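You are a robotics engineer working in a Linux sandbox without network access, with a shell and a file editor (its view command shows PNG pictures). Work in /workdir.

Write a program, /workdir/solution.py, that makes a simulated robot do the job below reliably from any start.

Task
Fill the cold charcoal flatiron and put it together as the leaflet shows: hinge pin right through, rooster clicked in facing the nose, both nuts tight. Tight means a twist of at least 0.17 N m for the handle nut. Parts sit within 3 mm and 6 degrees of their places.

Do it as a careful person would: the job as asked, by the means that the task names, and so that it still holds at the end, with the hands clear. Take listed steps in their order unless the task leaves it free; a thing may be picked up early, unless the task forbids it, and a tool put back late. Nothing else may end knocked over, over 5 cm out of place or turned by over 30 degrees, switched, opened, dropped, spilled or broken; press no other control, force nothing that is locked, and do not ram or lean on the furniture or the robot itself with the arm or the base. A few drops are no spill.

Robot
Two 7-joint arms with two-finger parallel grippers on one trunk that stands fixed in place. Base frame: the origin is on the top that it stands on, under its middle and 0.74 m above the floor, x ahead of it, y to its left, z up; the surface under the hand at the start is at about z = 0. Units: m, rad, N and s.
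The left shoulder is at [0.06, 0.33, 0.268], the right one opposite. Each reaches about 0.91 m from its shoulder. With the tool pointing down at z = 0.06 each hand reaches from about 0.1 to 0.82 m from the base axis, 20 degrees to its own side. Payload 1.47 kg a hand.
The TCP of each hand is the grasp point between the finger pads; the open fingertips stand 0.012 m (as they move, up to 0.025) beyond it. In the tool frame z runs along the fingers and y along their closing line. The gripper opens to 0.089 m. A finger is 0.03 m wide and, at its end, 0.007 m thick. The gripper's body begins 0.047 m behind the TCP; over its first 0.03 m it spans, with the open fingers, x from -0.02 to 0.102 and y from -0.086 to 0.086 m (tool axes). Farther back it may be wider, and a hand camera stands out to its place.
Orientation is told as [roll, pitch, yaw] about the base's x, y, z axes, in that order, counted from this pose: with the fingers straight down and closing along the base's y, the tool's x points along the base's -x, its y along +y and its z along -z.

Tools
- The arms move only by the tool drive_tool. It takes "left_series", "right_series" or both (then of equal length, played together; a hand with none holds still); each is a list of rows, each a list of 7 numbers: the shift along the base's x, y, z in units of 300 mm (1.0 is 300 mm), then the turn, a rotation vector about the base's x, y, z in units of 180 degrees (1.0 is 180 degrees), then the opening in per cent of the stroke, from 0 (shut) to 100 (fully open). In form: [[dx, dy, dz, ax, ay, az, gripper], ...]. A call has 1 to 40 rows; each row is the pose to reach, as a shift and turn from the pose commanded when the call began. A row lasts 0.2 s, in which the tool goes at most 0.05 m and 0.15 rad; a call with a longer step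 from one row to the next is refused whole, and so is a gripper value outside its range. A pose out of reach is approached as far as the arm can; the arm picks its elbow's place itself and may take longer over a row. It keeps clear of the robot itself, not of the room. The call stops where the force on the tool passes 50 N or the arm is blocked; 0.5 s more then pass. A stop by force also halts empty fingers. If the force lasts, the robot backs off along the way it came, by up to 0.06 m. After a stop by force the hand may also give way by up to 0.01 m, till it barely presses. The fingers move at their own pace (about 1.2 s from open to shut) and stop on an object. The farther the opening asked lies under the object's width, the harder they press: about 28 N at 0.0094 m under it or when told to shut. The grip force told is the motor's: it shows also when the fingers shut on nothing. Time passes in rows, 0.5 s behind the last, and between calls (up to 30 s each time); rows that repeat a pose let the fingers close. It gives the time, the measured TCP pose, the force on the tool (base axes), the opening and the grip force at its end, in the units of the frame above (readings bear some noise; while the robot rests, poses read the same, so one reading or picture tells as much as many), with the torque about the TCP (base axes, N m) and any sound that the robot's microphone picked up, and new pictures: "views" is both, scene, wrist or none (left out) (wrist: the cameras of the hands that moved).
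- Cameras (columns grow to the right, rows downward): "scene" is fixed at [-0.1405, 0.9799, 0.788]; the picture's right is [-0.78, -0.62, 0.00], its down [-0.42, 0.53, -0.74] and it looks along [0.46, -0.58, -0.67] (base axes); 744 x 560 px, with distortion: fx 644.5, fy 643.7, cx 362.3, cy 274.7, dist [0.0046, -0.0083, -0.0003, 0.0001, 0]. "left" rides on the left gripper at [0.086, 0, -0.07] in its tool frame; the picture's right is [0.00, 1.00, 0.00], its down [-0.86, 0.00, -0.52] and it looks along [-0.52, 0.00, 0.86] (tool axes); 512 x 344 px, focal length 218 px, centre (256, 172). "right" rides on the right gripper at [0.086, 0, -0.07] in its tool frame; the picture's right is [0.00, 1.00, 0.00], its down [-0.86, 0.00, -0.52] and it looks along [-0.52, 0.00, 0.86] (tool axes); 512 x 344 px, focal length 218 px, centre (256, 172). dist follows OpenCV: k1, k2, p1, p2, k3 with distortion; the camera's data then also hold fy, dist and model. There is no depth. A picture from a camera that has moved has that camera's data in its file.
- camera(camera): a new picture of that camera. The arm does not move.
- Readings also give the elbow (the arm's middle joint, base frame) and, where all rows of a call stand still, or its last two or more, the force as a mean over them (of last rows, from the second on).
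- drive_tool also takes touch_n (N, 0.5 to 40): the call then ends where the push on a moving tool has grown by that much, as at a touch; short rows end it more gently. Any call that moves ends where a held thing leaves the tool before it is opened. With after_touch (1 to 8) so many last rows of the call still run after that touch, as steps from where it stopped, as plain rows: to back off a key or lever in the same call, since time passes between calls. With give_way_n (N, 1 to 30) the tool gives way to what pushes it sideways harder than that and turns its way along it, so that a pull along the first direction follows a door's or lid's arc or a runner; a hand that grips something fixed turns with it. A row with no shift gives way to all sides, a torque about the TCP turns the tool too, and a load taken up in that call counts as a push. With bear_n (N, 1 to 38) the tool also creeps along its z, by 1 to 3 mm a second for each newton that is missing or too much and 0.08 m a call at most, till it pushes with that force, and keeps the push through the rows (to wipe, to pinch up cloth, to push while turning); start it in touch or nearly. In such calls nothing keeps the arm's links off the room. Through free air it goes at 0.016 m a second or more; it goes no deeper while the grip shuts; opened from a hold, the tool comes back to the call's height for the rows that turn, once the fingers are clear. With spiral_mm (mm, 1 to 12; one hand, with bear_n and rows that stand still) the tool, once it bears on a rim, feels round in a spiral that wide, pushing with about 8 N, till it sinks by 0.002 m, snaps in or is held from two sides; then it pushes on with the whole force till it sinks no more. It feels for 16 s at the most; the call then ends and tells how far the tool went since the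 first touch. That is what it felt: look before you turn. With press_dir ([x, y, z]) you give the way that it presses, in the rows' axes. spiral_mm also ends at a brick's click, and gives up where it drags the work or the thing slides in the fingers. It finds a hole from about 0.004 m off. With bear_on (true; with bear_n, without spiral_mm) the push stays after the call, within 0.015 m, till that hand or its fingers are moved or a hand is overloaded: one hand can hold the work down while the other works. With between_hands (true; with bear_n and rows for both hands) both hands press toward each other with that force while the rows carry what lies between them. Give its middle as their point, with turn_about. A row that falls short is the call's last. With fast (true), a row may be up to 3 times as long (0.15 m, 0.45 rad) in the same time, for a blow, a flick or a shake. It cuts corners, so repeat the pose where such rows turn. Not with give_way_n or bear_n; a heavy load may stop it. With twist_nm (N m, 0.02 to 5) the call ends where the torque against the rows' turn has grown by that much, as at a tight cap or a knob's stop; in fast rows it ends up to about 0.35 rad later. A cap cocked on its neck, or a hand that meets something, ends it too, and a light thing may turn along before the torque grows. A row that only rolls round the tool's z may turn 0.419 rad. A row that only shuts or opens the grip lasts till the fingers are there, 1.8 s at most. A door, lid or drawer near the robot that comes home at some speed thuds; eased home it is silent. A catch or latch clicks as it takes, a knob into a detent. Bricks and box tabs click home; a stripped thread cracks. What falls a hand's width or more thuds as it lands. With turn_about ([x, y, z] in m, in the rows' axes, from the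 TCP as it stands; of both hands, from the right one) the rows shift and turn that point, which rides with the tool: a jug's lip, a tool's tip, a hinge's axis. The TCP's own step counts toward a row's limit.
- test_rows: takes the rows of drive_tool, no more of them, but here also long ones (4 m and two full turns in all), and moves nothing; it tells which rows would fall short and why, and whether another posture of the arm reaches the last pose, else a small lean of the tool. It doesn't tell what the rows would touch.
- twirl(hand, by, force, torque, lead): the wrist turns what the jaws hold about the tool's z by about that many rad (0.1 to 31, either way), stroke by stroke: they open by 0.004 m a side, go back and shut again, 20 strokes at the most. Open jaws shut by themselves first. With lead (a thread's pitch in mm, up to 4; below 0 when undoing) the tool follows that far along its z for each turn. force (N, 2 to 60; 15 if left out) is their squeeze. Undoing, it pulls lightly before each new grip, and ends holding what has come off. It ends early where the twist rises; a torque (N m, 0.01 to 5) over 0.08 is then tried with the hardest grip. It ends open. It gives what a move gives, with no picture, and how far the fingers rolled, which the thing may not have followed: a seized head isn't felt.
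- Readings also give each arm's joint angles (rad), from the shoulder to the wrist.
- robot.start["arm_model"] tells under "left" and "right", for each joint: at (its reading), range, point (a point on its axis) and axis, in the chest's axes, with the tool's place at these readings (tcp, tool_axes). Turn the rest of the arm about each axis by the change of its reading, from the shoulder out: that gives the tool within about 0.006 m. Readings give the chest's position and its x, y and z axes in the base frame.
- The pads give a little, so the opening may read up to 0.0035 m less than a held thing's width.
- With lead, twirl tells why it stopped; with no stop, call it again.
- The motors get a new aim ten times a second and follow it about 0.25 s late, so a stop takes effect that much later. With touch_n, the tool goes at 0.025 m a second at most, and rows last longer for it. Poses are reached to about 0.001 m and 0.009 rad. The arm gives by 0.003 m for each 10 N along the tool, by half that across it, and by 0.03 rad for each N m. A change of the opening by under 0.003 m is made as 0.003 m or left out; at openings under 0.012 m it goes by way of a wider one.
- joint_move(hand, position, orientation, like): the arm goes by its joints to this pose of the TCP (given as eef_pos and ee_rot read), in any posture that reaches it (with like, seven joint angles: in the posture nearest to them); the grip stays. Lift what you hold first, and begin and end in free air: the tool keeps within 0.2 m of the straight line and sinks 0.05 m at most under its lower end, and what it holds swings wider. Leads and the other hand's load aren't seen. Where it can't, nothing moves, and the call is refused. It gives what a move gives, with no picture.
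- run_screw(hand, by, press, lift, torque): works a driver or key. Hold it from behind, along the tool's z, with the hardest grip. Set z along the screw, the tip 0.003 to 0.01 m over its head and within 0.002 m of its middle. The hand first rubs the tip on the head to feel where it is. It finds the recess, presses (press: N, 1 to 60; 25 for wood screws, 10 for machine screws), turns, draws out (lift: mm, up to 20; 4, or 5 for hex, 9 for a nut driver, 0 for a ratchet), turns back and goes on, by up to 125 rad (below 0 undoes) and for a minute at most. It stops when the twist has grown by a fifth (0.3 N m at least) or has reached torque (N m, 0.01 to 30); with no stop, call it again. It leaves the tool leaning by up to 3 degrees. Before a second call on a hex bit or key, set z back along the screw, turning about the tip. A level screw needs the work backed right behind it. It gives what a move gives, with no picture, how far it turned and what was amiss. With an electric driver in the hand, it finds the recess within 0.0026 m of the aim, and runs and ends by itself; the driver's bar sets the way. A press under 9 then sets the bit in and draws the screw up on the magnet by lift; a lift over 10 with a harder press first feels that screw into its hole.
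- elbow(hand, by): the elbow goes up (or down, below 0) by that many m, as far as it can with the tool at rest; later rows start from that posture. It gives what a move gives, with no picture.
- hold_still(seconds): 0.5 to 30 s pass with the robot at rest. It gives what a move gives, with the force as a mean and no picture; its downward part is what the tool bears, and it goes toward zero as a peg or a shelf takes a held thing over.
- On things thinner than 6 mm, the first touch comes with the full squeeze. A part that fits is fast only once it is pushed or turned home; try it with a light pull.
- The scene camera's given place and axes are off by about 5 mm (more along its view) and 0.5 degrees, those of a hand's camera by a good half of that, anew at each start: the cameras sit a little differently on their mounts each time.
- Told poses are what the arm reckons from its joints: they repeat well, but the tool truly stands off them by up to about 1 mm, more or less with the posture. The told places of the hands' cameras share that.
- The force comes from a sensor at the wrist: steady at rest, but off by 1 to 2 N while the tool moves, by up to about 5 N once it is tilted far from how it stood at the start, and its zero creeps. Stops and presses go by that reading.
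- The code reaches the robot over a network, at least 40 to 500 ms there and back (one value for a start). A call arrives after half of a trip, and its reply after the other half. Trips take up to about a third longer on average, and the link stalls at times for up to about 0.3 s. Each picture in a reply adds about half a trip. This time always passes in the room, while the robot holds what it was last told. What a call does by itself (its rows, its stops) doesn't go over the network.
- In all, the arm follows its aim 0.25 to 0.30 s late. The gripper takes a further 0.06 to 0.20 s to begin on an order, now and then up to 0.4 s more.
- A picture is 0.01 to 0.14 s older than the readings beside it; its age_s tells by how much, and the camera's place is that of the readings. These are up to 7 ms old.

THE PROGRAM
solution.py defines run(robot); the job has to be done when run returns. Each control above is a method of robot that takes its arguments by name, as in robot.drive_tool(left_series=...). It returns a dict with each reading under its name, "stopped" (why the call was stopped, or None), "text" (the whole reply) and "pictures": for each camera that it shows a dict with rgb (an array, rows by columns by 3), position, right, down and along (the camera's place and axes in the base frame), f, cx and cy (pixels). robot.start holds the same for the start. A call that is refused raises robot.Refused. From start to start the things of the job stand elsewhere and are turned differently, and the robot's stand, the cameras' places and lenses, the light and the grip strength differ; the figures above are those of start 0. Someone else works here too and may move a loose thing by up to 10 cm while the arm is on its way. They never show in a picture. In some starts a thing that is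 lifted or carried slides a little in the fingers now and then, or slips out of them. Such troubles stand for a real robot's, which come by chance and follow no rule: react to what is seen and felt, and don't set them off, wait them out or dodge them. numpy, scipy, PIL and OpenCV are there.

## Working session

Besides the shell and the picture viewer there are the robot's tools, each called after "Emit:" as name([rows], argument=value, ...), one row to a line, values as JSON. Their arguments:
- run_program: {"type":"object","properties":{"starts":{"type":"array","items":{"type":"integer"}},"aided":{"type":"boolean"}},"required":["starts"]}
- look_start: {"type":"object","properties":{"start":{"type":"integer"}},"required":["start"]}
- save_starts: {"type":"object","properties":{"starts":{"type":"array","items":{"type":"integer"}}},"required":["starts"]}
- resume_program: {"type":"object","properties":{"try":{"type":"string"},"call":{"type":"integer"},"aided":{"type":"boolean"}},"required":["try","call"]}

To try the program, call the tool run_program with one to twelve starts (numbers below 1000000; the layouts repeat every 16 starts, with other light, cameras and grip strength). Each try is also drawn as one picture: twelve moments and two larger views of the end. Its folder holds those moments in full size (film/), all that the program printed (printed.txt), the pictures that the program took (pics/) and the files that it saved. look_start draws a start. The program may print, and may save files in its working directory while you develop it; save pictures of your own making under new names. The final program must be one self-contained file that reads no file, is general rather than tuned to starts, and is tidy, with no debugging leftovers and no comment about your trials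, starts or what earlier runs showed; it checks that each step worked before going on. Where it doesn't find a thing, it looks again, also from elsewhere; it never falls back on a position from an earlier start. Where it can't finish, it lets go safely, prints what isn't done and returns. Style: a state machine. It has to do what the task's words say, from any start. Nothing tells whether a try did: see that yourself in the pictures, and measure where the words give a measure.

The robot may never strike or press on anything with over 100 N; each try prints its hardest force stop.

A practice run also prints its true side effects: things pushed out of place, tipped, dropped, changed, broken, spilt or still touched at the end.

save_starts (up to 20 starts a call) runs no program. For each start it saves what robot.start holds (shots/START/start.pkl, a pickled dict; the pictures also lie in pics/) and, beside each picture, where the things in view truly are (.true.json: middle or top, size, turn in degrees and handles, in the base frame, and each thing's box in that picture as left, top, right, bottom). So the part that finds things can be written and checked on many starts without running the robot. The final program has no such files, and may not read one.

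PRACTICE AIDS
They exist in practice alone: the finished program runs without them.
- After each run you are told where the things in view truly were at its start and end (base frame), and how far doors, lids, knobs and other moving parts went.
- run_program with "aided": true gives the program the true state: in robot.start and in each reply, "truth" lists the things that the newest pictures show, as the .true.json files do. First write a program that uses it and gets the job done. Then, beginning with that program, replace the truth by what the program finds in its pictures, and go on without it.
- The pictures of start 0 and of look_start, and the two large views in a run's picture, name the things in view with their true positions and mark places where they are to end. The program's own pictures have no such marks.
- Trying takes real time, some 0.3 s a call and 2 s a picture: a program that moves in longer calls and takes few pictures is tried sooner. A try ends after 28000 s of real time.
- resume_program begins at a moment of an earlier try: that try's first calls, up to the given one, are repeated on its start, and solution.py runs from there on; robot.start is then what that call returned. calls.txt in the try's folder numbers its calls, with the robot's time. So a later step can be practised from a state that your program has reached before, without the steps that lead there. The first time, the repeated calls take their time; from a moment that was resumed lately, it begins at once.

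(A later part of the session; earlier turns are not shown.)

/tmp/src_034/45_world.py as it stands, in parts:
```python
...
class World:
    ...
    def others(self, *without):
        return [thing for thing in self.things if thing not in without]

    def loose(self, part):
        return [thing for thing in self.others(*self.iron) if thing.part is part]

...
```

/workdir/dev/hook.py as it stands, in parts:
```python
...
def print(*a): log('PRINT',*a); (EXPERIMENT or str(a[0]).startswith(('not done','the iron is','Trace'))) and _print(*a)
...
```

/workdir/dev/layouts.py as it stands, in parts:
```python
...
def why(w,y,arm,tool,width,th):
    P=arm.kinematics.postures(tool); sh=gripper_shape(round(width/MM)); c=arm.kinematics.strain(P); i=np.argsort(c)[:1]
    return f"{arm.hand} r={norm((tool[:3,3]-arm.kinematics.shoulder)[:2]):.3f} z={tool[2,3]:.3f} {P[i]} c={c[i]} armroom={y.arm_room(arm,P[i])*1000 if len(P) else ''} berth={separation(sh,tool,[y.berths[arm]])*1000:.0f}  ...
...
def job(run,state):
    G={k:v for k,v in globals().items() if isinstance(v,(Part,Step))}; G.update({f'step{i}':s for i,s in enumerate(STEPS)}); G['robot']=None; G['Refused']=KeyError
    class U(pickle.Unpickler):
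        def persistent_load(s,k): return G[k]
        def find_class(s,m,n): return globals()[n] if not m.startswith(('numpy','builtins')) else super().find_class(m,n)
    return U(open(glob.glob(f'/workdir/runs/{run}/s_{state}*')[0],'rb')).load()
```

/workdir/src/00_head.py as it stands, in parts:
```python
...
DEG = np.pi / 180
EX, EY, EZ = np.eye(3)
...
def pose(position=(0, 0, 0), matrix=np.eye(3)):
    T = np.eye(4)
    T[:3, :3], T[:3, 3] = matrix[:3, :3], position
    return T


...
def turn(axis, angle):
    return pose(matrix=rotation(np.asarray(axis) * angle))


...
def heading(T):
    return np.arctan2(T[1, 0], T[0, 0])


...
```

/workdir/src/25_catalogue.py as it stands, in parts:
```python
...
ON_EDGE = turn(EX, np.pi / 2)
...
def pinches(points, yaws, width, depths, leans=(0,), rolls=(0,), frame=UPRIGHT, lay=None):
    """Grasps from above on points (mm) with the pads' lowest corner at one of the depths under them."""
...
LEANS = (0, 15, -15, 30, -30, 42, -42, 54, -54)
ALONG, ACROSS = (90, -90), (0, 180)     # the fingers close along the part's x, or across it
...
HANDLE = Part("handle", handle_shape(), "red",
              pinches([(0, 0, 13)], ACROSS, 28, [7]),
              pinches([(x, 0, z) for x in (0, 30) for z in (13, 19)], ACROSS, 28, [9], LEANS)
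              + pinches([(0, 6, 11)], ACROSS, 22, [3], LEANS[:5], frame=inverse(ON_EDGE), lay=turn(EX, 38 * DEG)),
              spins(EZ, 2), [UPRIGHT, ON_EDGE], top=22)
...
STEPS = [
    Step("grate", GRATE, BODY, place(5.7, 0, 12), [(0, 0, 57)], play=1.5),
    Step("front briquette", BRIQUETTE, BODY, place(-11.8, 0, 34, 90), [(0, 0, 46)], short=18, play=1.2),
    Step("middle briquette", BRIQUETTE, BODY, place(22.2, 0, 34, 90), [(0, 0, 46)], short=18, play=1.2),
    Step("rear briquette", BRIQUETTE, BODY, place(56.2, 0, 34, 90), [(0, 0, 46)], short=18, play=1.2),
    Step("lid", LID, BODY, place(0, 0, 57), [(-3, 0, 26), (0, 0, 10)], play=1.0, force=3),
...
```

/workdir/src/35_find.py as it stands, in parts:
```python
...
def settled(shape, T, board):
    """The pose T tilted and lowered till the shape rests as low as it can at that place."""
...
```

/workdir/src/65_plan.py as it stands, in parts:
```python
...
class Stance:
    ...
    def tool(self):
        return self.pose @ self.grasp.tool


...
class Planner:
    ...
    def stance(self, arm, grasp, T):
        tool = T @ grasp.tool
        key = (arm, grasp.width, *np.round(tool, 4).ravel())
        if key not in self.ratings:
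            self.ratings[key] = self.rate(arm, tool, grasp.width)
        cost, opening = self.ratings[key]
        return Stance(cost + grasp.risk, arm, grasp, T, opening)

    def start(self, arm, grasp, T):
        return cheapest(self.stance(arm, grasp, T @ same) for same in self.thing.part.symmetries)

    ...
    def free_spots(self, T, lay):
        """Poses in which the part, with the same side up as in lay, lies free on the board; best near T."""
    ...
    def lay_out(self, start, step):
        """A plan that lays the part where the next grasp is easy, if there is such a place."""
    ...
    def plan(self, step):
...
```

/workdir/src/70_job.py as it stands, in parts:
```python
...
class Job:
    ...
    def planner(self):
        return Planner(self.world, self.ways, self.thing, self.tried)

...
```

```bash
cd /workdir && dev/L 055_start82 0 999; cat src/65_plan.py src/25_catalogue.py
```

```text
533 v2 in_place True [0.7, 0.7] [ 0 0 0.1][ 0 0 -0.] TRUE d=[ 0.3 -0.5 -0.2] yaw -1/179 tilt 0/0
533 v2 inspect heat shield True 0.7 [423.3 217.5 14.8] TRUE d=[ 0.3 -0.5 -0.2] yaw -1/179 tilt 0/0
533 --- back
533 plan left heat shield 0.0+0.1 open 72,72 lean 0 
543 v4 in_place True [0.8, 0.8] [0 0 0.][0 0.1 0 ] TRUE d=[ 0.4 -0.1 0 ] yaw 90/-90 tilt 0/0
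543 v4 inspect handle True 0.8 [377.4 24.9 20 ] TRUE d=[ 0.4 -0.1 0 ] yaw 90/-90 tilt 0/0
543 --- back
543 plan left handle 0.1+0.0 open 50,50 lean 0 
554 v6 in_place True [0.6, 0.6] [0 0 -0.][0 0 0.] TRUE d=[ 0.1 0.3 -0.1] yaw -0/-95 tilt 0/0
554 v6 inspect nut True 0.61 [465.1 -25.7 15.9] TRUE d=[ 0.1 0.3 -0.1] yaw -0/-95 tilt 0/0
554 --- back
554 plan left front nut 0.4+0.0 open 47,47 lean 0 


# --------------------------------------------------------------------------
# Choosing the hand and the grasp
# --------------------------------------------------------------------------

CORNER = 0.2    # this near to a shoulder's column, the arm is cramped
STRIDE = 0.01   # between the poses of a push


@dataclass(eq=False)
class Stance:
    """A hand at a grasp of a part that lies at a pose."""
    cost: float
    arm: Arm = None
    grasp: Grasp = None
    pose: np.ndarray = None
    opening: float = 0

    @property
    def tool(self):
        return self.pose @ self.grasp.tool


@dataclass(eq=False)
class Plan:
    """Take a part and put it in by a step, or, without a step, lay it out."""
    start: Stance
    end: Stance
    step: Step = None
    track: list = None      # the tool's poses, where the fingertips slide the part and do not lift it
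    begun: bool = False     # the part is already on its way in

    @property
    def cost(self):
        return self.start.cost + self.end.cost


def cheapest(options):
    return min(options, key=lambda option: option.cost)


def low_tip(tool):
    """The point under the shut fingertips, as low as they reach."""
    skin = apply(tool, gripper_shape(0).skin)
    return np.r_[skin[skin[:, 2] < skin[:, 2].min() + 12 * MM, :2].mean(0), skin[:, 2].min()]


class Planner:
    """Plans for one loose thing, keeping off the tool poses that have been tried on it."""

    def __init__(self, world, ways, thing, tried=()):
        self.world, self.ways, self.thing, self.tried = world, ways, thing, tried
        self.ratings = {}

    def rate(self, arm, tool, width):
        """The cost of a tool pose round a part of this width, and the best opening there."""
        def room(T, slack):
            return self.ways.room(arm, T, width + slack, self.thing)

        lean = np.arccos(np.clip(-tool[2, 2], -1, 1))
        strain = self.ways.effort(arm, tool, width + 3 * MM, self.thing) if lean < 66 * DEG else np.inf
        if strain == np.inf:
            return np.inf, 0
        margin, slack = max((min(room(shift(z=4 * MM) @ tool, slack), slack / 2 if width else 1, 6 * MM), slack)
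                            for slack in np.array([3, 6, 10, 15, 22]) * MM if room(tool, slack) > 0.5 * MM)
        margin = min(margin, *(room(tool @ shift(z=-back), slack) for back in (0.025, 0.05)))
        if margin < 0.5 * MM or self.ways.posture(arm, tool @ shift(z=-0.05))[0] is None:
            return np.inf, 0
        stretch = max(0, norm((tool[:3, 3] - arm.kinematics.shoulder)[:2]) - 0.4)
        repeats = sum(apart(tool, T) < 12 * MM for T in self.tried)
        return strain + lean + lean ** 4 + 6 * (1 - margin / (6 * MM)) ** 2 + 3 * stretch + 1.5 * repeats, width + slack

    def stance(self, arm, grasp, T):
        tool = T @ grasp.tool
        key = (arm, grasp.width, *np.round(tool, 4).ravel())
        if key not in self.ratings:
            self.ratings[key] = self.rate(arm, tool, grasp.width)
        cost, opening = self.ratings[key]
        return Stance(cost + grasp.risk, arm, grasp, T, opening)

    def start(self, arm, grasp, T):
        return cheapest(self.stance(arm, grasp, T @ same) for same in self.thing.part.symmetries)

    def ways_in(self, start, step):
        """The plans that lead from a grasp into a step's seat; the block takes the rooster any way round."""
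        steps = [replace(step, seat=step.seat @ spin) for spin in spins(EZ, 12)] if step is STAND_UP else [step]
        return [Plan(start, self.stance(start.arm, start.grasp, self.world.seat(s, s.back(s.short * MM))), s)
                for s in steps]

    def direct(self, T, step):
        """The cheapest plan from the pose T into the iron; a lying rooster is first stood up."""
        part = self.thing.part
        lying = part is ROOSTER and T[2, 2] < 0.8
        plans = [Plan(Stance(np.inf), Stance(np.inf))]
        for arm, grasp in product(self.ways.arms, TILTING_HOLDS if lying else part.holds):
            start = self.start(arm, grasp, T)
            if start.cost < cheapest(plans).cost and not (part is NUT and T[2, 2] < np.cos(8 * DEG)):
                plans += self.ways_in(start, STAND_UP if lying else step)
        return cheapest(plans)

    def free_spots(self, T, lay):
        """Poses in which the part, with the same side up as in lay, lies free on the board; best near T."""
        shape, board = self.thing.part.shape, self.world.board
        level = pose(matrix=lay) @ pose(-shape.middle)
        level = shift(z=BOARD_TOP - lowest(shape, level)) @ level
        others, spots = self.world.others(self.thing, board), []
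        for along, across, yaw in product(range(-320, 321, 40), range(-80, 81, 40), range(0, 360, 45)):
            local = place(along, across, 0, yaw) @ level
            outline = apply(local, shape.skin)[:, :2]
            if (abs(outline) < BOARD.shape.high[:2] - 10 * MM).all():
                fittings = cKDTree(np.array([SOCKET, CRADLE]) * MM).query(outline)[0].min() - 0.03
                free = min(fittings, separation(shape, board.pose @ local, others, 0.06))
                if free > 8 * MM:
                    spots.append((0.05 * apart(board.pose @ local, T, 0) - free, board.pose @ local))
        return [spot for _, spot in sorted(spots, key=FIRST)]

    def lay_out(self, start, step):
        """A plan that lays the part where the next grasp is easy, if there is such a place."""
        plans = [(np.inf, None)]
        lay = levelled(Thing(self.thing.part, start.pose)) if start.grasp.lay is None else start.grasp.lay
        ends = [self.stance(start.arm, start.grasp, spot) for spot in self.free_spots(start.pose, lay)[:160]]
        for end in sorted((end for end in ends if end.cost < 2 * AWKWARD), key=lambda end: end.cost)[:45:3]:
            onward = self.direct(end.pose, step).start.cost
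            plans.append((end.cost + min(onward, 10), Plan(start, end)))
            if onward < 0.6:
                break
        return min(plans, key=FIRST)[1]

    def footing(self, move=0):
        """The point on the board or the bench under the thing's centre, after a move."""
        centre = apply(self.thing.pose, self.thing.part.shape.centre) + move
        return np.r_[centre[:2], ground(centre[None], self.world.board)]

    def behind(self, way, tool):
        """The tool, turned as it is, with its shut fingertips low down behind the thing."""
        tool = pose(self.footing() + 3.5 * MM * EZ - low_tip(tool)) @ tool
        while separation(gripper_shape(0), tool, [self.thing], 5 * MM) < 2.5 * MM:
            tool = pose(-2 * MM * way) @ tool
        return tool

    def pushing(self, arm, tool, way):
        """The stance of shut fingers that push; their edge is best level and square to the way."""
        grasp = Grasp(inverse(self.thing.pose) @ tool, 0, 3 * np.hypot(tool[2, 0], tool[:3, 0] @ way))
        return self.stance(arm, grasp, self.thing.pose)

    def push_on(self, start, move):
        """Stances that lead the fingertips along a move, as far as the hand finds a lean that fits."""
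        stances, way = [start], unit(move)
        tilts = [turn(EX, a) @ turn(EY, b) @ turn(EZ, c) for a, b, c in product(np.radians([0, 4, -4]), repeat=3)]
        for _ in range(round(norm(move) / STRIDE)):
            spot = low_tip(stances[-1].tool) + STRIDE * way
            tools = [tilt @ stances[-1].tool for tilt in tilts]
            best = cheapest(self.pushing(start.arm, pose(spot - low_tip(tool)) @ tool, way) for tool in tools)
            if best.cost == np.inf:
                break
            stances.append(best)
        return stances

    def cramp(self, point):
        """How awkward it is to take up a thing that lies at a point."""
        efforts = [[self.ways.effort(arm, pose(point + 0.025 * EZ) @ spin @ DOWN, 0.05, self.thing)
                    for arm in self.ways.arms] for spin in spins(EZ, 8)]
        return np.minimum(np.min(efforts, 1), AWKWARD).mean() + 15 * max(0, CORNER - self.ways.from_shoulder(point))

    def shove_out(self):
        """A plan that pushes the part out of a corner, if there is any."""
        thing, others = self.thing, self.world.others(self.thing)
        raised, at_first = shift(z=2 * MM) @ thing.pose, self.cramp(thing.middle)

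        def toll(move):
            free = min(separation(thing.part.shape, pose(move * i / 30) @ raised, others, 3 * MM) for i in range(1, 31))
            left = self.cramp(thing.middle + move) if free > -2.5 * MM else np.inf
            fall = (self.footing() - self.footing(move))[2]
            return 14 * norm(move) + 600 * (fall - free) + 4 * left if left < at_first - 0.05 else np.inf

        lanes = [min(((toll(way * length), way * length) for length in (30, 60, 90, 130, 180)), key=FIRST)
                 for way in ring(circle(1, corners=36), 0)]
        best = np.inf, None
        for least, move in sorted(lanes, key=FIRST)[:12]:
            if least + 2 >= best[0]:
                break
            way = unit(move)
            facing = turn(EZ, np.arctan2(way[0], -way[1])) @ DOWN
            tools = [self.behind(way, turn(side[:3, 1], lean) @ spin @ facing)
                     for side, lean, spin in product(spins(EZ, 36), np.radians([12, 30, 38, 44, 50]), spins(EZ, 2))]
            starts = [self.pushing(arm, tool, way) for arm, tool in product(self.ways.arms, tools)]
            for start in sorted((start for start in starts if start.cost < np.inf), key=lambda start: start.cost)[:3]:
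                stances = self.push_on(start, move)
                gone = way * STRIDE * (len(stances) - 1)
                plan = Plan(start, replace(start, pose=pose(gone) @ thing.pose), track=[each.tool for each in stances])
                best = min(best, (start.cost + max(each.cost for each in stances) + toll(gone), plan), key=FIRST)
        return best[1]

    def centre(self, step):
        """A plan that slides a briquette to the middle of its bay."""
        height = self.thing.middle[2]
        seat = flat(self.world.seat(step), height)
        lies = flat(self.thing.likest(seat), height)
        halfway = shift(-0.5 * np.clip((inverse(seat) @ lies)[0, 3], -0.016, 0.016))
        touches = [replace(touch, tool=halfway @ touch.tool) for touch in FINGERTIPS]
        plan = cheapest(Plan(self.stance(arm, touch, lies), self.stance(arm, touch, seat), step)
                        for arm, touch in product(self.ways.arms, touches))
        return replace(plan, track=[plan.start.tool, plan.end.tool])

    def go_on(self, step):
        """A plan that takes hold of a part which has stuck on its way in."""
        return replace(self.direct(self.thing.pose, step), begun=True)

    def plan(self, step):
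        part, T = self.thing.part, self.thing.pose
        direct = self.direct(T, step)
        if direct.start.cost < 0.8 * AWKWARD:
            return direct
        starts = [self.start(arm, grasp, T) for arm, grasp in product(self.ways.arms, part.spare_holds)]
        starts = sorted((start for start in starts if start.cost + 1 < direct.start.cost), key=lambda start: start.cost)
        plans = (self.lay_out(start, step) for start in starts[:4])
        plan = next((plan for plan in plans if plan), direct)
        if plan.start.cost > 1.5 * AWKWARD and sum(apart(T, earlier, 0) < 0.1 for earlier in self.tried) < 6:
            return self.shove_out() or plan
        return plan


# --------------------------------------------------------------------------
# The parts: how they look, how they lie and how they can be held
# --------------------------------------------------------------------------

DOWN = turn(EY, np.pi)
UPRIGHT = np.eye(4)
ON_EDGE = turn(EX, np.pi / 2)


@dataclass(eq=False)
class Grasp:
    """The tool's pose in a part's frame, the part's width there and how unsure the hold is."""
    tool: np.ndarray
    width: float
    risk: float = 0
    lay: np.ndarray = None      # how the part is turned when it is laid down, if not as it was


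def pinches(points, yaws, width, depths, leans=(0,), rolls=(0,), frame=UPRIGHT, lay=None):
    """Grasps from above on points (mm) with the pads' lowest corner at one of the depths under them."""
    grasps = []
    for point, depth, yaw, lean, roll in product(points, depths, *map(np.radians, (yaws, leans, rolls))):
        slope = abs(np.sin(lean))
        inset = min(15, depth / (2 * slope + 1e-9))
        beyond = (depth - inset * slope) / np.cos(lean) * MM - fingertip(width * MM)
        tool = (pose(np.array(point) * MM) @ frame @ turn(EZ, yaw) @ DOWN @ turn(EX, roll) @ turn(EY, lean)
                @ shift(np.sign(lean) * (15 - inset) * MM, 0, beyond))
        grasps.append(Grasp(tool, width * MM, 1.5 * (1 - depth / depths[0]) + abs(roll), lay))
    return grasps


def spins(axis, count, through=(0, 0, 0)):
    centre = pose(np.array(through) * MM)
    return [centre @ turn(axis, 2 * np.pi * i / count) @ inverse(centre) for i in range(count)]


@dataclass(eq=False)
class Part:
    name: str
    shape: Shape
    tint: str
    holds: list = field(default_factory=list)         # grasps with which it can be fitted
    spare_holds: list = field(default_factory=list)   # grasps that only serve to lay it out better
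    symmetries: list = field(default_factory=lambda: [UPRIGHT])
    rests: list = field(default_factory=lambda: [UPRIGHT])   # how it can lie, the usual way first
    slip: tuple = (0.5, 0.4, 2, 0.4)    # how far it may slide aside (mm), rock, swing and spin (degrees) when held
    top: float = None                   # the level (mm) at which another part can come to lie on it
    underside: float = -0.11            # added to the evidence for lying upside down; a plain face is matched easily

    def __post_init__(self):
        self.spare_holds = [grasp for grasp in self.spare_holds if gripper_shape(
            round(grasp.width / MM + 3)).distance(apply(inverse(grasp.tool), self.shape.skin)).min() > 0]


LEANS = (0, 15, -15, 30, -30, 42, -42, 54, -54)
ALONG, ACROSS = (90, -90), (0, 180)     # the fingers close along the part's x, or across it
SIDES = [turn(EX, 98 * DEG), turn(EX, -98 * DEG)]
BOARD = Part("board", board_shape(), "blue")
LEAFLET = Part("leaflet", leaflet_shape(), "pale")
BODY = Part("body", body_shape(), "iron", top=62)
GRATE = Part("grate", grate_shape(), "rust",
             pinches([(-0.5, 0, 27)], ALONG, 4, [12], LEANS[:3]),
             pinches([(-0.5, 0, 28)], ALONG, 4, [15], LEANS), slip=(0.5, 0.4, 1.5, 0.4), top=10)
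BRIQUETTE = Part("briquette", briquette_shape(), "coal",
                 pinches([(0, y, 8) for y in (0, -10)], ALONG, 54, [4]),
                 pinches([(0, 0, 2)], ALONG, 54, [11], LEANS)
                 + pinches([(0, 0, 0), (16, 0, 0)], ACROSS, 26, [9], LEANS)
                 + pinches([(0, 0, 0)], ACROSS, 24, [1], LEANS[:5], [30]),
                 [a @ b for a in spins(EX, 6) for b in spins(EZ, 2)], slip=(0.3, 0.4, 0.5, 0.4), top=12)
LID = Part("lid", lid_shape(), "iron",
           pinches([(POSTS[1], 0, 55)], ALONG, 11, [18]),
           pinches([(x, 0, 55) for x in POSTS], ALONG, 11, [16], LEANS), slip=(0.5, 0.4, 3, 3), top=11)
PIN = Part("hinge pin", pin_shape(), "pale",
           pinches([(-34, 0, 0)], [0], 15.4, [4], frame=turn(EX, 35 * DEG)),
           pinches([(-24, 0, 0)], ACROSS, 15.4, [5, 2], LEANS[:5]),
           spins(EX, 18), [turn(EY, 6.3 * DEG)], slip=(1, 0.4, 6, 0.4))
ROOSTER = Part("rooster", rooster_shape(), "brass",
               pinches([(0, 0, 22)], [0], 7.9, [13]),
               [grasp for side in SIDES for grasp in
                pinches([(0.4, 0, 30)], ALONG, 36.5, [3.4, 1.2], LEANS, frame=side)
                + pinches([(0, 0, 1.5), (0, 0, -8)], ALONG, 18, [7, 3.5], LEANS, (0, 8, -8, 16, -16), side)],
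               rests=SIDES, slip=(3, 0.4, 5, 0.4))
SHIELD = Part("heat shield", shield_shape(), "pale",
              pinches([(0, 0, 7)], ACROSS, 50, [5]),
              pinches([(x, 0, 8) for x in (0, 35)], ACROSS, 50, [6], LEANS)
              + pinches([(0, 24, 8)], ACROSS, 2, [5], LEANS)
              + pinches([(-35, 0, 4)], ACROSS, 50, [5], (54, -54, 62, -62), frame=DOWN, lay=turn(EY, 78 * DEG)),
              spins(EZ, 2), [UPRIGHT, DOWN], top=2)
HANDLE = Part("handle", handle_shape(), "red",
              pinches([(0, 0, 13)], ACROSS, 28, [7]),
              pinches([(x, 0, z) for x in (0, 30) for z in (13, 19)], ACROSS, 28, [9], LEANS)
              + pinches([(0, 6, 11)], ACROSS, 22, [3], LEANS[:5], frame=inverse(ON_EDGE), lay=turn(EX, 38 * DEG)),
              spins(EZ, 2), [UPRIGHT, ON_EDGE], top=22)
NUT = Part("nut", nut_shape(), "brass",
           pinches([(0, 0, 8)], range(0, 360, 30), 24.8, [5]),
           pinches([(0, 0, 9)], [0], 24.8, [6, 2], LEANS, lay=UPRIGHT)
           + pinches([(0, 0, 8)], ALONG, 24.8, [4], LEANS[5:], frame=DOWN, lay=ON_EDGE),
           spins(EZ, 24), [UPRIGHT, DOWN, ON_EDGE], slip=(0.5, 0.4, 0.5, 0.4), underside=0.1)
TILTING_HOLDS = [grasp for side in SIDES
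                 for grasp in pinches([(0.4, 0, 30)], ALONG, 36.5, [3.4], (36, -36, 48, -48), frame=side)]
BEAK_SLIP = (3, 2.5, 5, 2.5)    # between beak and tail, the rooster can turn every way
# On a briquette's top: either side of the grate's tab or, where that is too cramped, shut.
FINGERTIPS = pinches([(0, 0, 13)], ALONG, 36, [1]) + [
    replace(touch, risk=5.5) for touch in pinches([(0, -6, 13), (0, 6, 13)], ALONG, 0, [1], rolls=(0, 5, -5))]



# --------------------------------------------------------------------------
# The leaflet's steps (mm; x runs from the iron's nose to its heel)
# --------------------------------------------------------------------------

def place(x, y, z, yaw=0):
    return pose(np.array([x, y, z]) * MM) @ turn(EZ, yaw * DEG)


@dataclass(eq=False)
class Step:
    name: str
    part: Part
    guide: Part             # what the part is lined up with
    seat: np.ndarray        # where it ends, in the guide's frame
    gates: list             # where, counted from the seat, it is lined up on its way in
    short: float = 0        # how far before the seat the way in ends
    play: float = 0.75      # how far it may be off and still go in
    force: float = 2.0      # the push that tells it has met something (N)
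    way: tuple = (0, 0, -1)

    def depth(self, gate):
        """How far it is from a gate to the seat."""
        return -np.dot(gate, self.way) * MM

    def back(self, depth):
        """The place on the way in that is so far from the seat, told like a gate."""
        return np.multiply(self.way, -depth / MM)


STEPS = [
    Step("grate", GRATE, BODY, place(5.7, 0, 12), [(0, 0, 57)], play=1.5),
    Step("front briquette", BRIQUETTE, BODY, place(-11.8, 0, 34, 90), [(0, 0, 46)], short=18, play=1.2),
    Step("middle briquette", BRIQUETTE, BODY, place(22.2, 0, 34, 90), [(0, 0, 46)], short=18, play=1.2),
    Step("rear briquette", BRIQUETTE, BODY, place(56.2, 0, 34, 90), [(0, 0, 46)], short=18, play=1.2),
    Step("lid", LID, BODY, place(0, 0, 57), [(-3, 0, 26), (0, 0, 10)], play=1.0, force=3),
    Step("hinge pin", PIN, BODY, place(HINGE[1], -4, HINGE[0], 90), [(0, -52, 0)],
         play=1.2, force=4, way=(0, 1, 0)),
    Step("rooster", ROOSTER, LID, place(NOSE_HOLE, 0, 11), [(0, 0, 26)], short=2, play=1.0, force=6),
    Step("heat shield", SHIELD, LID, place(6.2, 0, 23), [(0, 0, 86), (0, 0, 51)]),
    Step("handle", HANDLE, LID, place(6.2, 0, 69), [(0, 0, 40)]),
    Step("front nut", NUT, LID, place(POSTS[0], 0, 91), [(0, 0, 24)], short=6),
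    Step("rear nut", NUT, LID, place(POSTS[1], 0, 91), [(0, 0, 24)], short=6)]
STAND_UP = Step("rooster in its block", ROOSTER, BOARD, place(*SOCKET, 33), [(0, 0, 27)],
                short=6, play=1.5, force=3)
```

```bash
cd /workdir && cat > /tmp/t7.py <<'E'
exec(open('/workdir/dev/layouts.py').read())
j=job('054_start82','523_find')
for i,tumble in ((7,pinches([(35,0,7)],ACROSS,50,[5],(54,-54,62,-62),lay=turn(EY,-102*DEG))),(8,pinches([(0,0,17)],ACROSS,28,[3],LEANS[:3],lay=turn(EX,60*DEG))),(9,pinches([(0,0,9)],ALONG,24.8,[4],LEANS[5:],lay=turn(EX,115*DEG))+pinches([(0,0,9)],ALONG,24.8,[4],LEANS[5:],lay=ON_EDGE))):
    step=STEPS[i]; part=step.part; j.thing=j.world.loose(part)[0]; j.tried=[]
    P=j.planner()
    st=[P.start(a,g,j.thing.pose) for a in j.ways.arms for g in tumble]
    print(part.name,[round(s.cost,1) for s in st])
    for s in sorted(st,key=lambda s:s.cost)[:4]:
        if s.cost<np.inf:
            p=P.lay_out(s,step); print('  ',p and p.cost)
E
python /tmp/t7.py
```

```text
heat shield [np.float64(inf), np.float64(inf), np.float64(inf), np.float64(inf), np.float64(inf), np.float64(inf), np.float64(inf), np.float64(inf), np.float64(inf), np.float64(inf), np.float64(inf), np.float64(inf), np.float64(inf), np.float64(inf), np.float64(inf), np.float64(inf)]
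handle [np.float64(0.1), np.float64(0.4), np.float64(0.4), np.float64(0.1), np.float64(0.4), np.float64(0.4), np.float64(0.2), np.float64(0.5), np.float64(0.5), np.float64(0.2), np.float64(0.5), np.float64(0.5)]
   None
   None
   None
   None
nut [np.float64(1.4), np.float64(1.5), np.float64(2.2), np.float64(inf), np.float64(1.4), np.float64(1.5), np.float64(2.2), np.float64(inf), np.float64(1.4), np.float64(1.5), np.float64(2.2), np.float64(inf), np.float64(1.4), np.float64(1.5), np.float64(2.2), np.float64(inf), np.float64(1.3), np.float64(1.4), np.float64(2.0), np.float64(inf), np.float64(1.3), np.float64(1.4), np.float64(2.0), np.float64(inf), np.float64(1.3), np.float64(1.4), np.float64(2.0), np.float64(inf), np.float64(1.3), np.float64(1.4), np.float64(2.0), np.float64(inf)]
   None
   None
   None
   None
```

```bash
cd /workdir && cat > /tmp/t7.py <<'E'
exec(open('/workdir/dev/layouts.py').read())
j=job('054_start82','523_find')
for i in (7,8,9):
    step=STEPS[i]; part=step.part; j.thing=j.world.loose(part)[0]; j.tried=[]
    T0=j.thing.pose
    for rest in part.rests[1:]:
        j.thing.pose=settled(part.shape,pose(j.thing.middle)@turn(EZ,heading(T0))@rest@pose(-part.shape.middle),j.world.board)
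        p=j.planner().plan(step)
        print(part.name,rest[2,:3].round(1),p.cost,p.step,bool(p.track),p.start.arm and (np.degrees(np.arccos(-p.start.tool[2,2])).round(),np.degrees(np.arccos(-p.end.tool[2,2])).round(),p.end.pose[:3,3]))
    j.thing.pose=T0
E
python /tmp/t7.py; cat src/55_ways.py src/50_arm.py
```

```text
heat shield [-0.  0. -1.] inf None False None
handle [0. 1. 0.] 3.209734279025902 None False (np.float64(0.0), np.float64(52.0), array([0.31, 0.59, 0.02]))
nut [-0.  0. -1.] inf None False None
nut [0. 1. 0.] inf None False None


# --------------------------------------------------------------------------
# Postures and ways that keep clear of everything
# --------------------------------------------------------------------------

DETOURS = ((0, 0), (0.07, 0), (0, 0.1), (-0.07, 0), (0.14, 0))     # ahead, and away from the shoulder
JAWS_BERTH = 0.077      # the controller keeps the jaws this far from the axis of their own arm's column


class Ways:
    """Moves the arms among the known things."""

    def __init__(self, robot, world):
        self.robot, self.world = robot, world
        self.arms = [Arm(robot, hand) for hand in HANDS]
        self.trunk = self.columns(46, 46)
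        self.berths = dict(zip(self.arms, (self.columns(58, 132), self.columns(132, 58))))
        world.things.append(self.trunk)

    def columns(self, *radii):
        """The robot's own columns; the controller keeps each hand farther from the other arm's."""
        shoulders = [arm.kinematics.shoulder for arm in self.arms]
        return Thing(Part("robot", columns_shape(shoulders, radii), "pale"), UPRIGHT)

    def other(self, arm):
        return self.arms[arm is self.arms[0]]

    def handiest(self, point):
        return sorted(self.arms, key=lambda arm: abs(norm((point - arm.kinematics.shoulder)[:2]) - 0.3))

    def from_shoulder(self, point):
        return min(norm((point - arm.kinematics.shoulder)[:2]) for arm in self.arms)

    def room(self, arm, tool, opening, without=None):
        """The free space round the gripper."""
        shape = gripper_shape(round(opening / MM))
        jaws = apply(tool, shape.skin[(shape.skin[:, 2] > -0.076) & (shape.skin[:, 0] < 0.03)])
        berth = min(separation(shape, tool, [self.berths[arm]]),
                    np.hypot(*(jaws - arm.kinematics.shoulder).T[:2]).min() - JAWS_BERTH)
        return min(separation(shape, tool, self.world.others(without)), lowest(shape, tool) - self.world.unseen,
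                   berth + 15 * MM if berth > 4 * MM else -MM)

    def arm_room(self, arm, postures):
        """The free space round the elbow, forearm and wrist in each posture."""
        balls = arm.kinematics.balls(postures)
        points = balls.reshape(-1, 3)
        free = np.minimum(points[:, 2], np.hypot(*(points - self.other(arm).kinematics.shoulder).T[:2]) - 0.12)
        for thing in self.world.others(self.trunk):
            if thing.part.shape.high[2] > 0.06:
                free = np.minimum(free, thing.part.shape.distance(apply(inverse(thing.pose), points)))
        if self.world.board:
            along, across = apply(inverse(self.world.board.pose), points).T[:2]
            free = np.minimum.reduce([free, BENCH[0] - abs(along), BENCH[1] - across])
        return free.reshape(balls.shape[:2]).min(1) - ARM_RADIUS

    def posture(self, arm, tool, near=None):
        """The easiest clear posture for a pose and its cost, or None and infinity."""
        postures = arm.kinematics.postures(tool)
        costs = arm.kinematics.strain(postures)
        if near is not None:
            costs = costs + 0.5 * ((postures - near) ** 2).sum(1)
        best = np.argsort(costs)[:12]
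        if len(best):
            best = best[self.arm_room(arm, postures[best]) > 5 * MM]
        return (postures[best[0]], costs[best[0]]) if len(best) else (None, np.inf)

    def effort(self, arm, tool, opening, without=None):
        """The strain of taking a pose; infinite if the arm cannot or the gripper has no room."""
        return self.posture(arm, tool)[1] if self.room(arm, tool, opening, without) > 0.5 * MM else np.inf

    def clearance(self, arm, postures):
        """The least free space round the arm, its gripper and its load in these postures."""
        least = self.arm_room(arm, postures).min() + 10 * MM
        for tool in arm.kinematics.links(postures)[:, 7]:
            least = min(least, self.room(arm, tool, arm.width, arm.load))
            if arm.load:
                shape, T = arm.load.part.shape, tool @ arm.hold
                least = min(least, separation(shape, T, self.world.others(arm.load)), lowest(shape, T))
        return least

    def route(self, arm, goal, posture, heights, detour):
        """Stations (posture, pose) of the lowest clear way, if any: up, out, across, back and down."""
        ends = [(arm.posture, arm.aim), (posture, goal)]
        needed = min(18 * MM, self.clearance(arm, np.array([arm.posture, posture])) - 2 * MM)

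        def station(end, height, ahead=0, outward=0):
            radial = unit((end[1][:3, 3] - arm.kinematics.shoulder) * (1, 1, 0))
            T = pose(ahead * EX + outward * radial + max(0, height - end[1][2, 3]) * EZ) @ end[1]
            return end if apart(T, end[1]) < 10 * MM else (self.posture(arm, T, end[0])[0], T)

        def clear(a, b):
            return a is b or needed <= self.clearance(arm, np.linspace(a, b, 4 + int(abs(b - a).max() * 10)))

        for height in heights:
            stations = [station(ends[0], height), station(ends[0], height, *detour),
                        station(ends[1], height, *detour), station(ends[1], height)]
            if all(q is not None for q, _ in stations) and all(
                    clear(a[0], b[0]) for a, b in zip(stations, stations[1:])):
                return stations + ends[1:]
        return None

    def make_room(self, arm, postures):
        """Send the other arm aside if these postures come near it."""
        other = self.other(arm)
        theirs = np.r_[other.kinematics.balls(other.posture)[0], [other.tool[:3, 3], other.kinematics.shoulder]]
        mine = np.r_[arm.kinematics.balls(postures).reshape(-1, 3), arm.kinematics.links(postures)[:, 7, :3, 3]]
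        if cKDTree(theirs).query(mine)[0].min() < 0.30:
            self.park(other)

    def park(self, arm):
        """Turn an arm outward, as far as the bench allows."""
        shoulder, board = arm.kinematics.shoulder, self.world.board
        for angle in np.radians([75, 55, 35, 15, 0]) * np.sign(shoulder[1]):
            goal = pose(shoulder * (1, 1, 0)) @ turn(EZ, angle) @ shift(0.34, 0, 0.31) @ turn(EZ, np.pi) @ DOWN
            posture, _ = self.posture(arm, goal)
            if board and posture is not None and abs((inverse(board.pose) @ goal)[0, 3]) < BENCH[0] - 0.15:
                break
        if apart(arm.tool, goal) > 20 * MM:
            self.go(arm, goal, posture)

    def travel(self, arm, goal, then=None):
        """Bring the tool to a pose in free air, in a posture that suits the pose it takes then."""
        posture, _ = self.posture(arm, goal, None if then is None else self.posture(arm, then)[0])
        if posture is None or self.room(arm, goal, arm.width, arm.load) < -MM:
            raise Trouble("a pose is out of reach")
        self.make_room(arm, np.linspace(arm.posture, posture, 10))
        self.go(arm, goal, posture)
        arm.haven = goal

    def go(self, arm, goal, posture):
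        arm.haven = None
        for move, detour in product([self.carry, self.swing] if arm.load else [self.swing, self.carry], DETOURS):
            if posture is not None and move(arm, goal, posture, detour):
                return
        raise Trouble("no clear way for the arm")

    def carry(self, arm, goal, posture, detour):
        """Go by rows, low down, which is gentle on a load; tells whether the arm got there."""
        stations = self.route(arm, goal, posture, np.arange(0.06, 0.4, 0.04), detour)
        if not stations:
            return False
        (_, up), (first, out), (last, back), (_, over), _ = stations
        shares = (1 - np.cos(np.linspace(0, np.pi, 4 + int(abs(last - first).max() * 12)))) / 2
        marks = [arm.aim, up, out, *arm.kinematics.links(first + shares[1:-1, None] * (last - first))[:, 7],
                 back, over, goal]
        rows = [T for a, b in zip(marks, marks[1:]) for T in between(a, b, 0.12)]
        return arm.can_follow(rows) and arm.arrived(arm.follow(rows))

    def swing(self, arm, goal, posture, detour):
        """Go by the joints; as the tool may sink on the way, that begins and ends over everything."""
        hanging = arm.tool[2, 3] - lowest(arm.load.part.shape, arm.load.pose) if arm.load else 0
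        least = self.world.top(arm.load) + 0.055 + max(0.025, hanging)
        stations = self.route(arm, goal, posture, min(least, 0.32) + np.arange(5) * 0.04, detour)
        if not stations:
            return False
        (_, up), (_, out), (last, back), (_, over), _ = stations
        try:
            return arm.arrived(arm.lines(up, out) and arm.swing(last, back) and arm.lines(over, goal))
        except self.robot.Refused:
            return False

    def hover(self, arm, target, height, yaws, thing=None):
        """Hold the camera about a height over the target, in the handiest way that shows the thing."""
        options = [(2 * AWKWARD, None)]
        obstacles = [other for other in self.world.things if thing and other.part is not thing.part]
        for extra, lean, yaw in product((0, 0.04, 0.09, 0.14), np.radians([0, 15, 30, -15]), yaws):
            goal = (pose(target) @ turn(EZ, yaw) @ turn(EY, -lean)
                    @ shift(0.086 - 0.36 * (height + extra), 0, height + extra - 0.07) @ DOWN)
            cost, least = 2 * abs(lean) + 12 * extra, min(cost for cost, _ in options)
            if thing and cost < least:
                cost += 4 - 4 * in_sight((goal @ arm.mount)[:3, 3], thing.inner, obstacles).mean()
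            if cost < least:
                posture, strain = self.posture(arm, goal)
                if strain < AWKWARD and all(self.room(arm, goal, w) > 15 * MM for w in (0, 0.045, FULL_OPENING)):
                    options.append((cost + strain + 0.1 * abs(posture - arm.posture).max(), goal))
        for _, goal in sorted(options[1:], key=FIRST)[:3]:
            try:
                self.travel(arm, goal)
                return True
            except Trouble:
                continue
        return False


# --------------------------------------------------------------------------
# One arm
# --------------------------------------------------------------------------

class Arm:
    """The calls that move one arm, and what they read back."""

    def __init__(self, robot, hand):
        self.robot, self.hand = robot, hand
        self.kinematics = Kinematics(robot.start, hand)
        self.mount = CAMERA_MOUNT
        self.load = self.hold = None    # the thing in the fingers, and its pose in the tool's frame
        self.haven = None               # the last pose in free air before close work
        self.stopped = False            # the last move was stopped
        self.note(robot.start)
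        self.aim, self.opening = self.tool, self.width

    def note(self, reply):
        def value(name):
            return np.array(reply[f"{self.hand}_{name}"], float)
        self.reply = reply
        self.tool = pose(value("eef_pos"), Rotation.from_euler("xyz", value("ee_rot")).as_matrix()) @ DOWN
        self.posture, self.width = value("joint angles"), float(value("grip_width"))
        self.force = value("force")
        if self.load:
            self.load.pose = self.tool @ self.hold

    def mind_load(self):
        if self.load and self.reply["stopped"]:
            self.note(self.robot.hold_still(seconds=1.0))
        if self.load and self.width < 1.2 * MM:
            name, self.load = self.load.part.name, None
            raise Trouble(f"the {name} has left the fingers")

    def look(self):
        self.note(self.robot.hold_still(seconds=0.5))
        self.mind_load()
        return View(self.robot.camera(camera=self.hand)["pictures"][self.hand], self)

    def series(self, poses):
        """Rows that lead through the poses, counted from the pose last commanded."""
        percent, rows, last = float(np.clip(100 * self.opening / FULL_OPENING, 0, 100)), [], np.zeros(3)
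        for T in poses:
            moved_by, turned_by = np.split(gap(self.aim, T), 2)
            last = min((turned_by + 2 * np.pi * n * unit(turned_by) for n in (0, -1)), key=lambda r: norm(r - last))
            rows.append([*(moved_by / 0.3).tolist(), *(last / np.pi).tolist(), percent])
        return {f"{self.hand}_series": rows}

    def can_follow(self, poses):
        some = [poses[i] for i in np.unique(np.linspace(0, len(poses) - 1, 30).astype(int))]
        try:
            return "short" not in self.robot.test_rows(**self.series(some))["text"]
        except self.robot.Refused:
            return False

    def follow(self, poses, **options):
        """Go through the poses, a row each; tells whether the way was free."""
        for first in range(0, len(poses), 40):
            rows = poses[first:first + 40]
            self.note(self.robot.drive_tool(**self.series(rows), **options))
            self.stopped, short = bool(self.reply["stopped"]), "out of reach" in self.reply["text"]
            self.aim = nearest_on([self.aim] + rows, self.tool) if self.stopped or short else rows[-1]
            self.mind_load()
            if self.stopped or short and apart(self.tool, rows[-1]) > 4 * MM:
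                return False
        return True

    def arrived(self, free):
        """On a way through free air, falling short is harmless, but being stopped is not."""
        if not free and self.stopped:
            raise Trouble("the arm was stopped on its way")
        return free

    def line(self, goal, speed=0.1, **options):
        return self.follow(between(self.aim, goal, speed), **options)

    def lines(self, *goals):
        marks = [self.aim, *goals]
        return self.follow([T for a, b in zip(marks, marks[1:]) if apart(a, b) > MM for T in between(a, b, 0.14)])

    def slide(self, vector, speed, **options):
        return self.line(pose(vector) @ self.aim, speed, **options)

    def steer(self, goal, speed, **options):
        """Like line, allowing for how far the tool stands off its aim."""
        return self.line(nudge(self.aim, gap(self.tool, goal)), speed, **options)

    def withdraw(self, goal):
        """Draw the hand back; where the arm is folded up too far for that, it stretches a little first."""
        for _ in range(3):
            if self.line(goal, 0.04) or self.stopped:
                break
            outward = 0.012 * unit(self.tool[:3, 3] * (1, 1, 0) - self.kinematics.shoulder * (1, 1, -0.3))
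            self.slide(outward, 0.015, touch_n=6)
            goal = pose(2 * outward) @ goal
        self.haven = None

    def grip(self, opening):
        self.opening = opening
        self.follow([self.aim])

    def swing(self, posture, goal):
        """Go by the joints to a pose, in the given posture."""
        angles = Rotation.from_matrix((goal @ DOWN)[:3, :3]).as_euler("xyz")
        self.note(self.robot.joint_move(hand=self.hand, position=goal[:3, 3].tolist(),
                                        orientation=angles.tolist(), like=posture.tolist()))
        self.stopped = bool(self.reply["stopped"])
        self.aim = self.tool if self.stopped else goal
        self.mind_load()
        return not self.stopped

    def twirl(self, by):
        """Turn a nut down its thread; tells whether it has got tight."""
        self.note(self.robot.twirl(hand=self.hand, by=by, force=20, torque=NUT_TORQUE, lead=THREAD_PITCH))
        self.aim = self.tool
        return "torque asked" in str(self.reply["stopped"])


def between(start, goal, speed):
    """Poses a row apart on the straight way to the goal."""
    step = gap(start, goal)
    stride = speed * 0.2
    count = int(max(norm(step[:3]) / stride, norm(step[3:]) / min(0.14, 8 * stride))) + 1
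    return [nudge(start, step * (i + 1) / count) for i in range(count)]


def nearest_on(poses, tool):
    """Where on a way the tool has stopped; the tool's own pose if that is off the way."""
    fine = [T for a, b in zip(poses, poses[1:]) for T in (nudge(a, gap(a, b) * i / 10) for i in range(11))]
    nearest = min(fine, key=lambda T: apart(T, tool))
    return nearest if apart(nearest, tool) < 3 * MM else tool


def apart(A, B, lever=0.05):
    """How far two poses differ, with turns counted at the end of a lever."""
    step = gap(A, B)
    return norm(step[:3]) + lever * norm(step[3:])
```

```bash
cd /workdir && cat > /tmp/t7.py <<'E'
exec(open('/workdir/dev/layouts.py').read())
j=job('054_start82','523_find')
ln=lambda T:int(np.degrees(np.arccos(-T[2,2])))
for i in (7,9):
    step=STEPS[i]; part=step.part; j.thing=j.world.loose(part)[0]; j.tried=[]
    T0=j.thing.pose
    for rest in part.rests[1:]:
        j.thing.pose=settled(part.shape,pose((.36,.06,0))@turn(EZ,heading(T0))@rest@pose(-part.shape.middle),j.world.board)
        if i==7: j.world.things=j.world.others(*j.world.loose(HANDLE))
        P=j.planner()
        st=[P.start(a,g,j.thing.pose) for a in j.ways.arms[:1] for g in part.spare_holds]
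        print(part.name,rest[2,:3].round(1),len(st),[(round(float(s.cost),1),ln(s.tool),s.grasp.lay is not None) for s in st if s.cost<np.inf])
        for s in st[-4:]: print('    ',ln(s.tool),why(j.world,j.ways,s.arm,s.tool,s.grasp.width+.003,j.thing)[-90:])
        for s in sorted(st,key=lambda s:s.cost)[:4]:
            if s.cost<np.inf:
                lay=s.grasp.lay
                ends=[P.stance(s.arm,s.grasp,sp) for sp in P.free_spots(s.pose,lay)[:160]]
                print('  ends',len(ends),min(e.cost for e in ends),ln(ends[0].tool),why(j.world,j.ways,s.arm,ends[0].tool,s.grasp.width+.003,j.thing)[-90:])
    j.thing.pose=T0
E
python /tmp/t7.py; grep -n "def nut_shape" -A14 src/20_parts.py; grep -n "def shield_shape" -A12 src/20_parts.py; grep -n "def gripper_shape" -B12 -A25 src/20_parts.py
```

```text
heat shield [-0.  0. -1.] 62 [(2.6, 53, True), (3.3, 61, True), (2.4, 54, True), (3.1, 62, True)]
     54 -0.12  2.57  1.2  -0.9   0.13]] c=[0.58] armroom=[60.5] berth=30 [('board', 2.3)] low 11.3
     53 0.04  1.46  0.38  1.71  0.31]] c=[0.07] armroom=[-7.14] berth=30 [('board', 2.3)] low -4.2
     62 0.08  2.53  1.2  -1.08  0.22]] c=[0.58] armroom=[25.18] berth=30 [('board', 2.2)] low 11.2
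     61 89  0.31]] c=[0.08] armroom=[-29.54] berth=30 [('board', 2.2), ('leaflet', 2.8)] low -22.2
  ends 160 inf 155 2.82  0.92]] c=[4.13] armroom=[-212.5] berth=30 [('board', -4.1), ('nut', -1.2)] low -60.7
  ends 160 1.3307017588675034 47 [[ 0.83  0.69 -0.08  1.49  0.02  1.8  -0.04]] c=[0.] armroom=[111.89] berth=30 [] low 79.4
  ends 160 inf 163 .77  1.  ]] c=[2.02] armroom=[-218.06] berth=30 [('board', -4.0), ('nut', -1.8)] low -64.2
  ends 160 0.9352946390382916 39 [[ 0.85  0.55 -0.09  1.66  0.02  1.63 -0.04]] c=[0.] armroom=[107.33] berth=30 [] low 82.5
nut [-0.  0. -1.] 26 [(1.0, 42, True), (1.1, 42, True), (1.8, 53, True), (1.0, 42, True), (1.1, 42, True), (1.8, 53, True)]
     42 0.15  2.93 -0.15 -0.9   0.04]] c=[0.02] armroom=[21.21] berth=30 [('board', 2.1)] low 11.1
     42  -0.15  1.7   0.05  1.51 -0.09]] c=[0.] armroom=[86.57] berth=30 [('board', 2.1)] low 11.1
     53 -0.2   1.57 -0.2   1.65  2.79]] c=[0.02] armroom=[83.4] berth=30 [('board', 2.1)] low 11.0
     54 , -4.0), ('body', -5.0), ('heat shield', -6.6), ('lid', 3.5), ('hinge pin', 3.4)] low -2.9
  ends 160 inf 47 .03  1.76  0.39  1.47  0.31]] c=[0.07] armroom=[-5.65] berth=30 [('board', -9.6)] low -0.6
  ends 160 inf 131 left r=0.407 z=0.015 [] c=[] armroom= berth=30 [('board', -4.4)] low -113.3
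  ends 160 inf 131 left r=0.407 z=0.015 [] c=[] armroom= berth=30 [('board', -4.4)] low -122.3
  ends 160 inf 47 0.08  1.77  0.33  1.45 -2.79]] c=[0.1] armroom=[-5.74] berth=30 [('board', -3.6)] low -0.6
nut [0. 1. 0.] 26 []
     131 92]] c=[2.] armroom=[-209.94] berth=30 [('board', -4.4), ('heat shield', -8.7)] low -113.4
     47 .61] berth=30 [('board', -3.6), ('body', -5.0), ('lid', 3.5), ('hinge pin', 0.1)] low -0.6
     144 92]] c=[2.] armroom=[-248.55] berth=30 [('board', -4.4), ('heat shield', -4.7)] low -132.5
     36 -0.35  2.45 -1.65 -0.78  0.35]] c=[1.16] armroom=[7.43] berth=30 [('board', -4.0)] low 2.3
114:def nut_shape():
115-    s = Shape(1.5)
116-    s.prism(circle(12.2), 4, 14)
117-    s.prism(circle(7.8), 0, 4, rims=(0.5, 0))
118-    s.opening(circle(7.8), 0, facing=-1, weight=2)
119-    s.opening(circle(3.2), 14)
120-    s.opening(circle(3.2), 0, facing=-1)
121-    return s.done()
122-
123-
124-def board_shape():
125-    s = Shape(5)
126-    s.prism(oblong(-375, 375, -140, 140), 0, 9, rims=(0, 1))
127-    s.prism(oblong(-12.5, 12.5, -12.5, 12.5) + SOCKET, 9, 33, weight=2)
128-    s.opening(oblong(-4.5, 4.5, -4.5, 4.5) + SOCKET, 33, weight=4)
93:def shield_shape():
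94-    s = Shape()
95-    s.prism(oblong(-61, 61, -23, 23), 0, 2, rims=(0, 0.5))
96-    for y in (-25, 23):
97-        s.prism(oblong(-61, 61, y, y + 2), 0, 11, rims=(0.5, 0.7))
98-    for x in (-46, 46):
99-        s.opening(circle(6.2, (x, 0)), 2, weight=2)
100-    return s.done()
101-
102-
103-def handle_shape():
104-    s = Shape(sheer=2)
105-    profile = [(4 - 4 * np.sin(a), 4 - 4 * np.cos(a)) for a in np.radians([0, 30, 60, 90])]
143-    s = Shape(10)
144-    for centre, radius in zip([*shoulders, np.zeros(3)], [*radii, 50]):
145-        s.prism(circle(radius, centre[:2] / MM, 16), 0, 280 + 0.75 * radius)
146-    return s.done()
147-
148-
149-def fingertip(width):
150-    """How far the fingertips stand beyond the TCP at this opening."""
151-    return np.sqrt(0.055 ** 2 - (width / 2 - 0.009) ** 2) - 0.030
152-
153-
154-@cache
155:def gripper_shape(millimetres):
156-    s = Shape(4)
157-    pad, tip = millimetres / 2, fingertip(millimetres * MM) / MM
158-    for side in (1, -1):
159-        def section(half_width, near, far, z):
160-            return ring(oblong(-half_width, half_width, *sorted((side * near, side * far))), z)
161-        s.loft(section(15, pad, pad + 7, tip - 37), section(15, pad, pad + 7, tip))
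162-        s.loft(section(8, pad + 7, pad + 13, tip - 38), section(8, pad + 7, pad + 12.7, tip - 9))
163-        s.loft(section(15, pad + 4, pad + 38, tip - 62), section(15, pad + 2, pad + 18, tip - 39))
164-        s.loft(section(17, 15, 45 + pad / 2, -77), section(17, pad + 4, pad + 41, tip - 62))
165-    s.prism(oblong(-20, 20, -30, 30), -77, -47)
166-    s.prism(oblong(15, 30, -43, 43), -77, -46)
167-    s.prism(oblong(-38, 38, -52, 52), -150, -77)
168-    s.loft(ring(oblong(30, 60, -12, 12), -135), ring(oblong(70, 104, -18, 18), -90))
169-    s.prism([(-90, 70), (-74, 70), (-64, 87), (-64, 95), (-74, 104), (-90, 104)], -18, 18, 1)
170-    return s.done()
```

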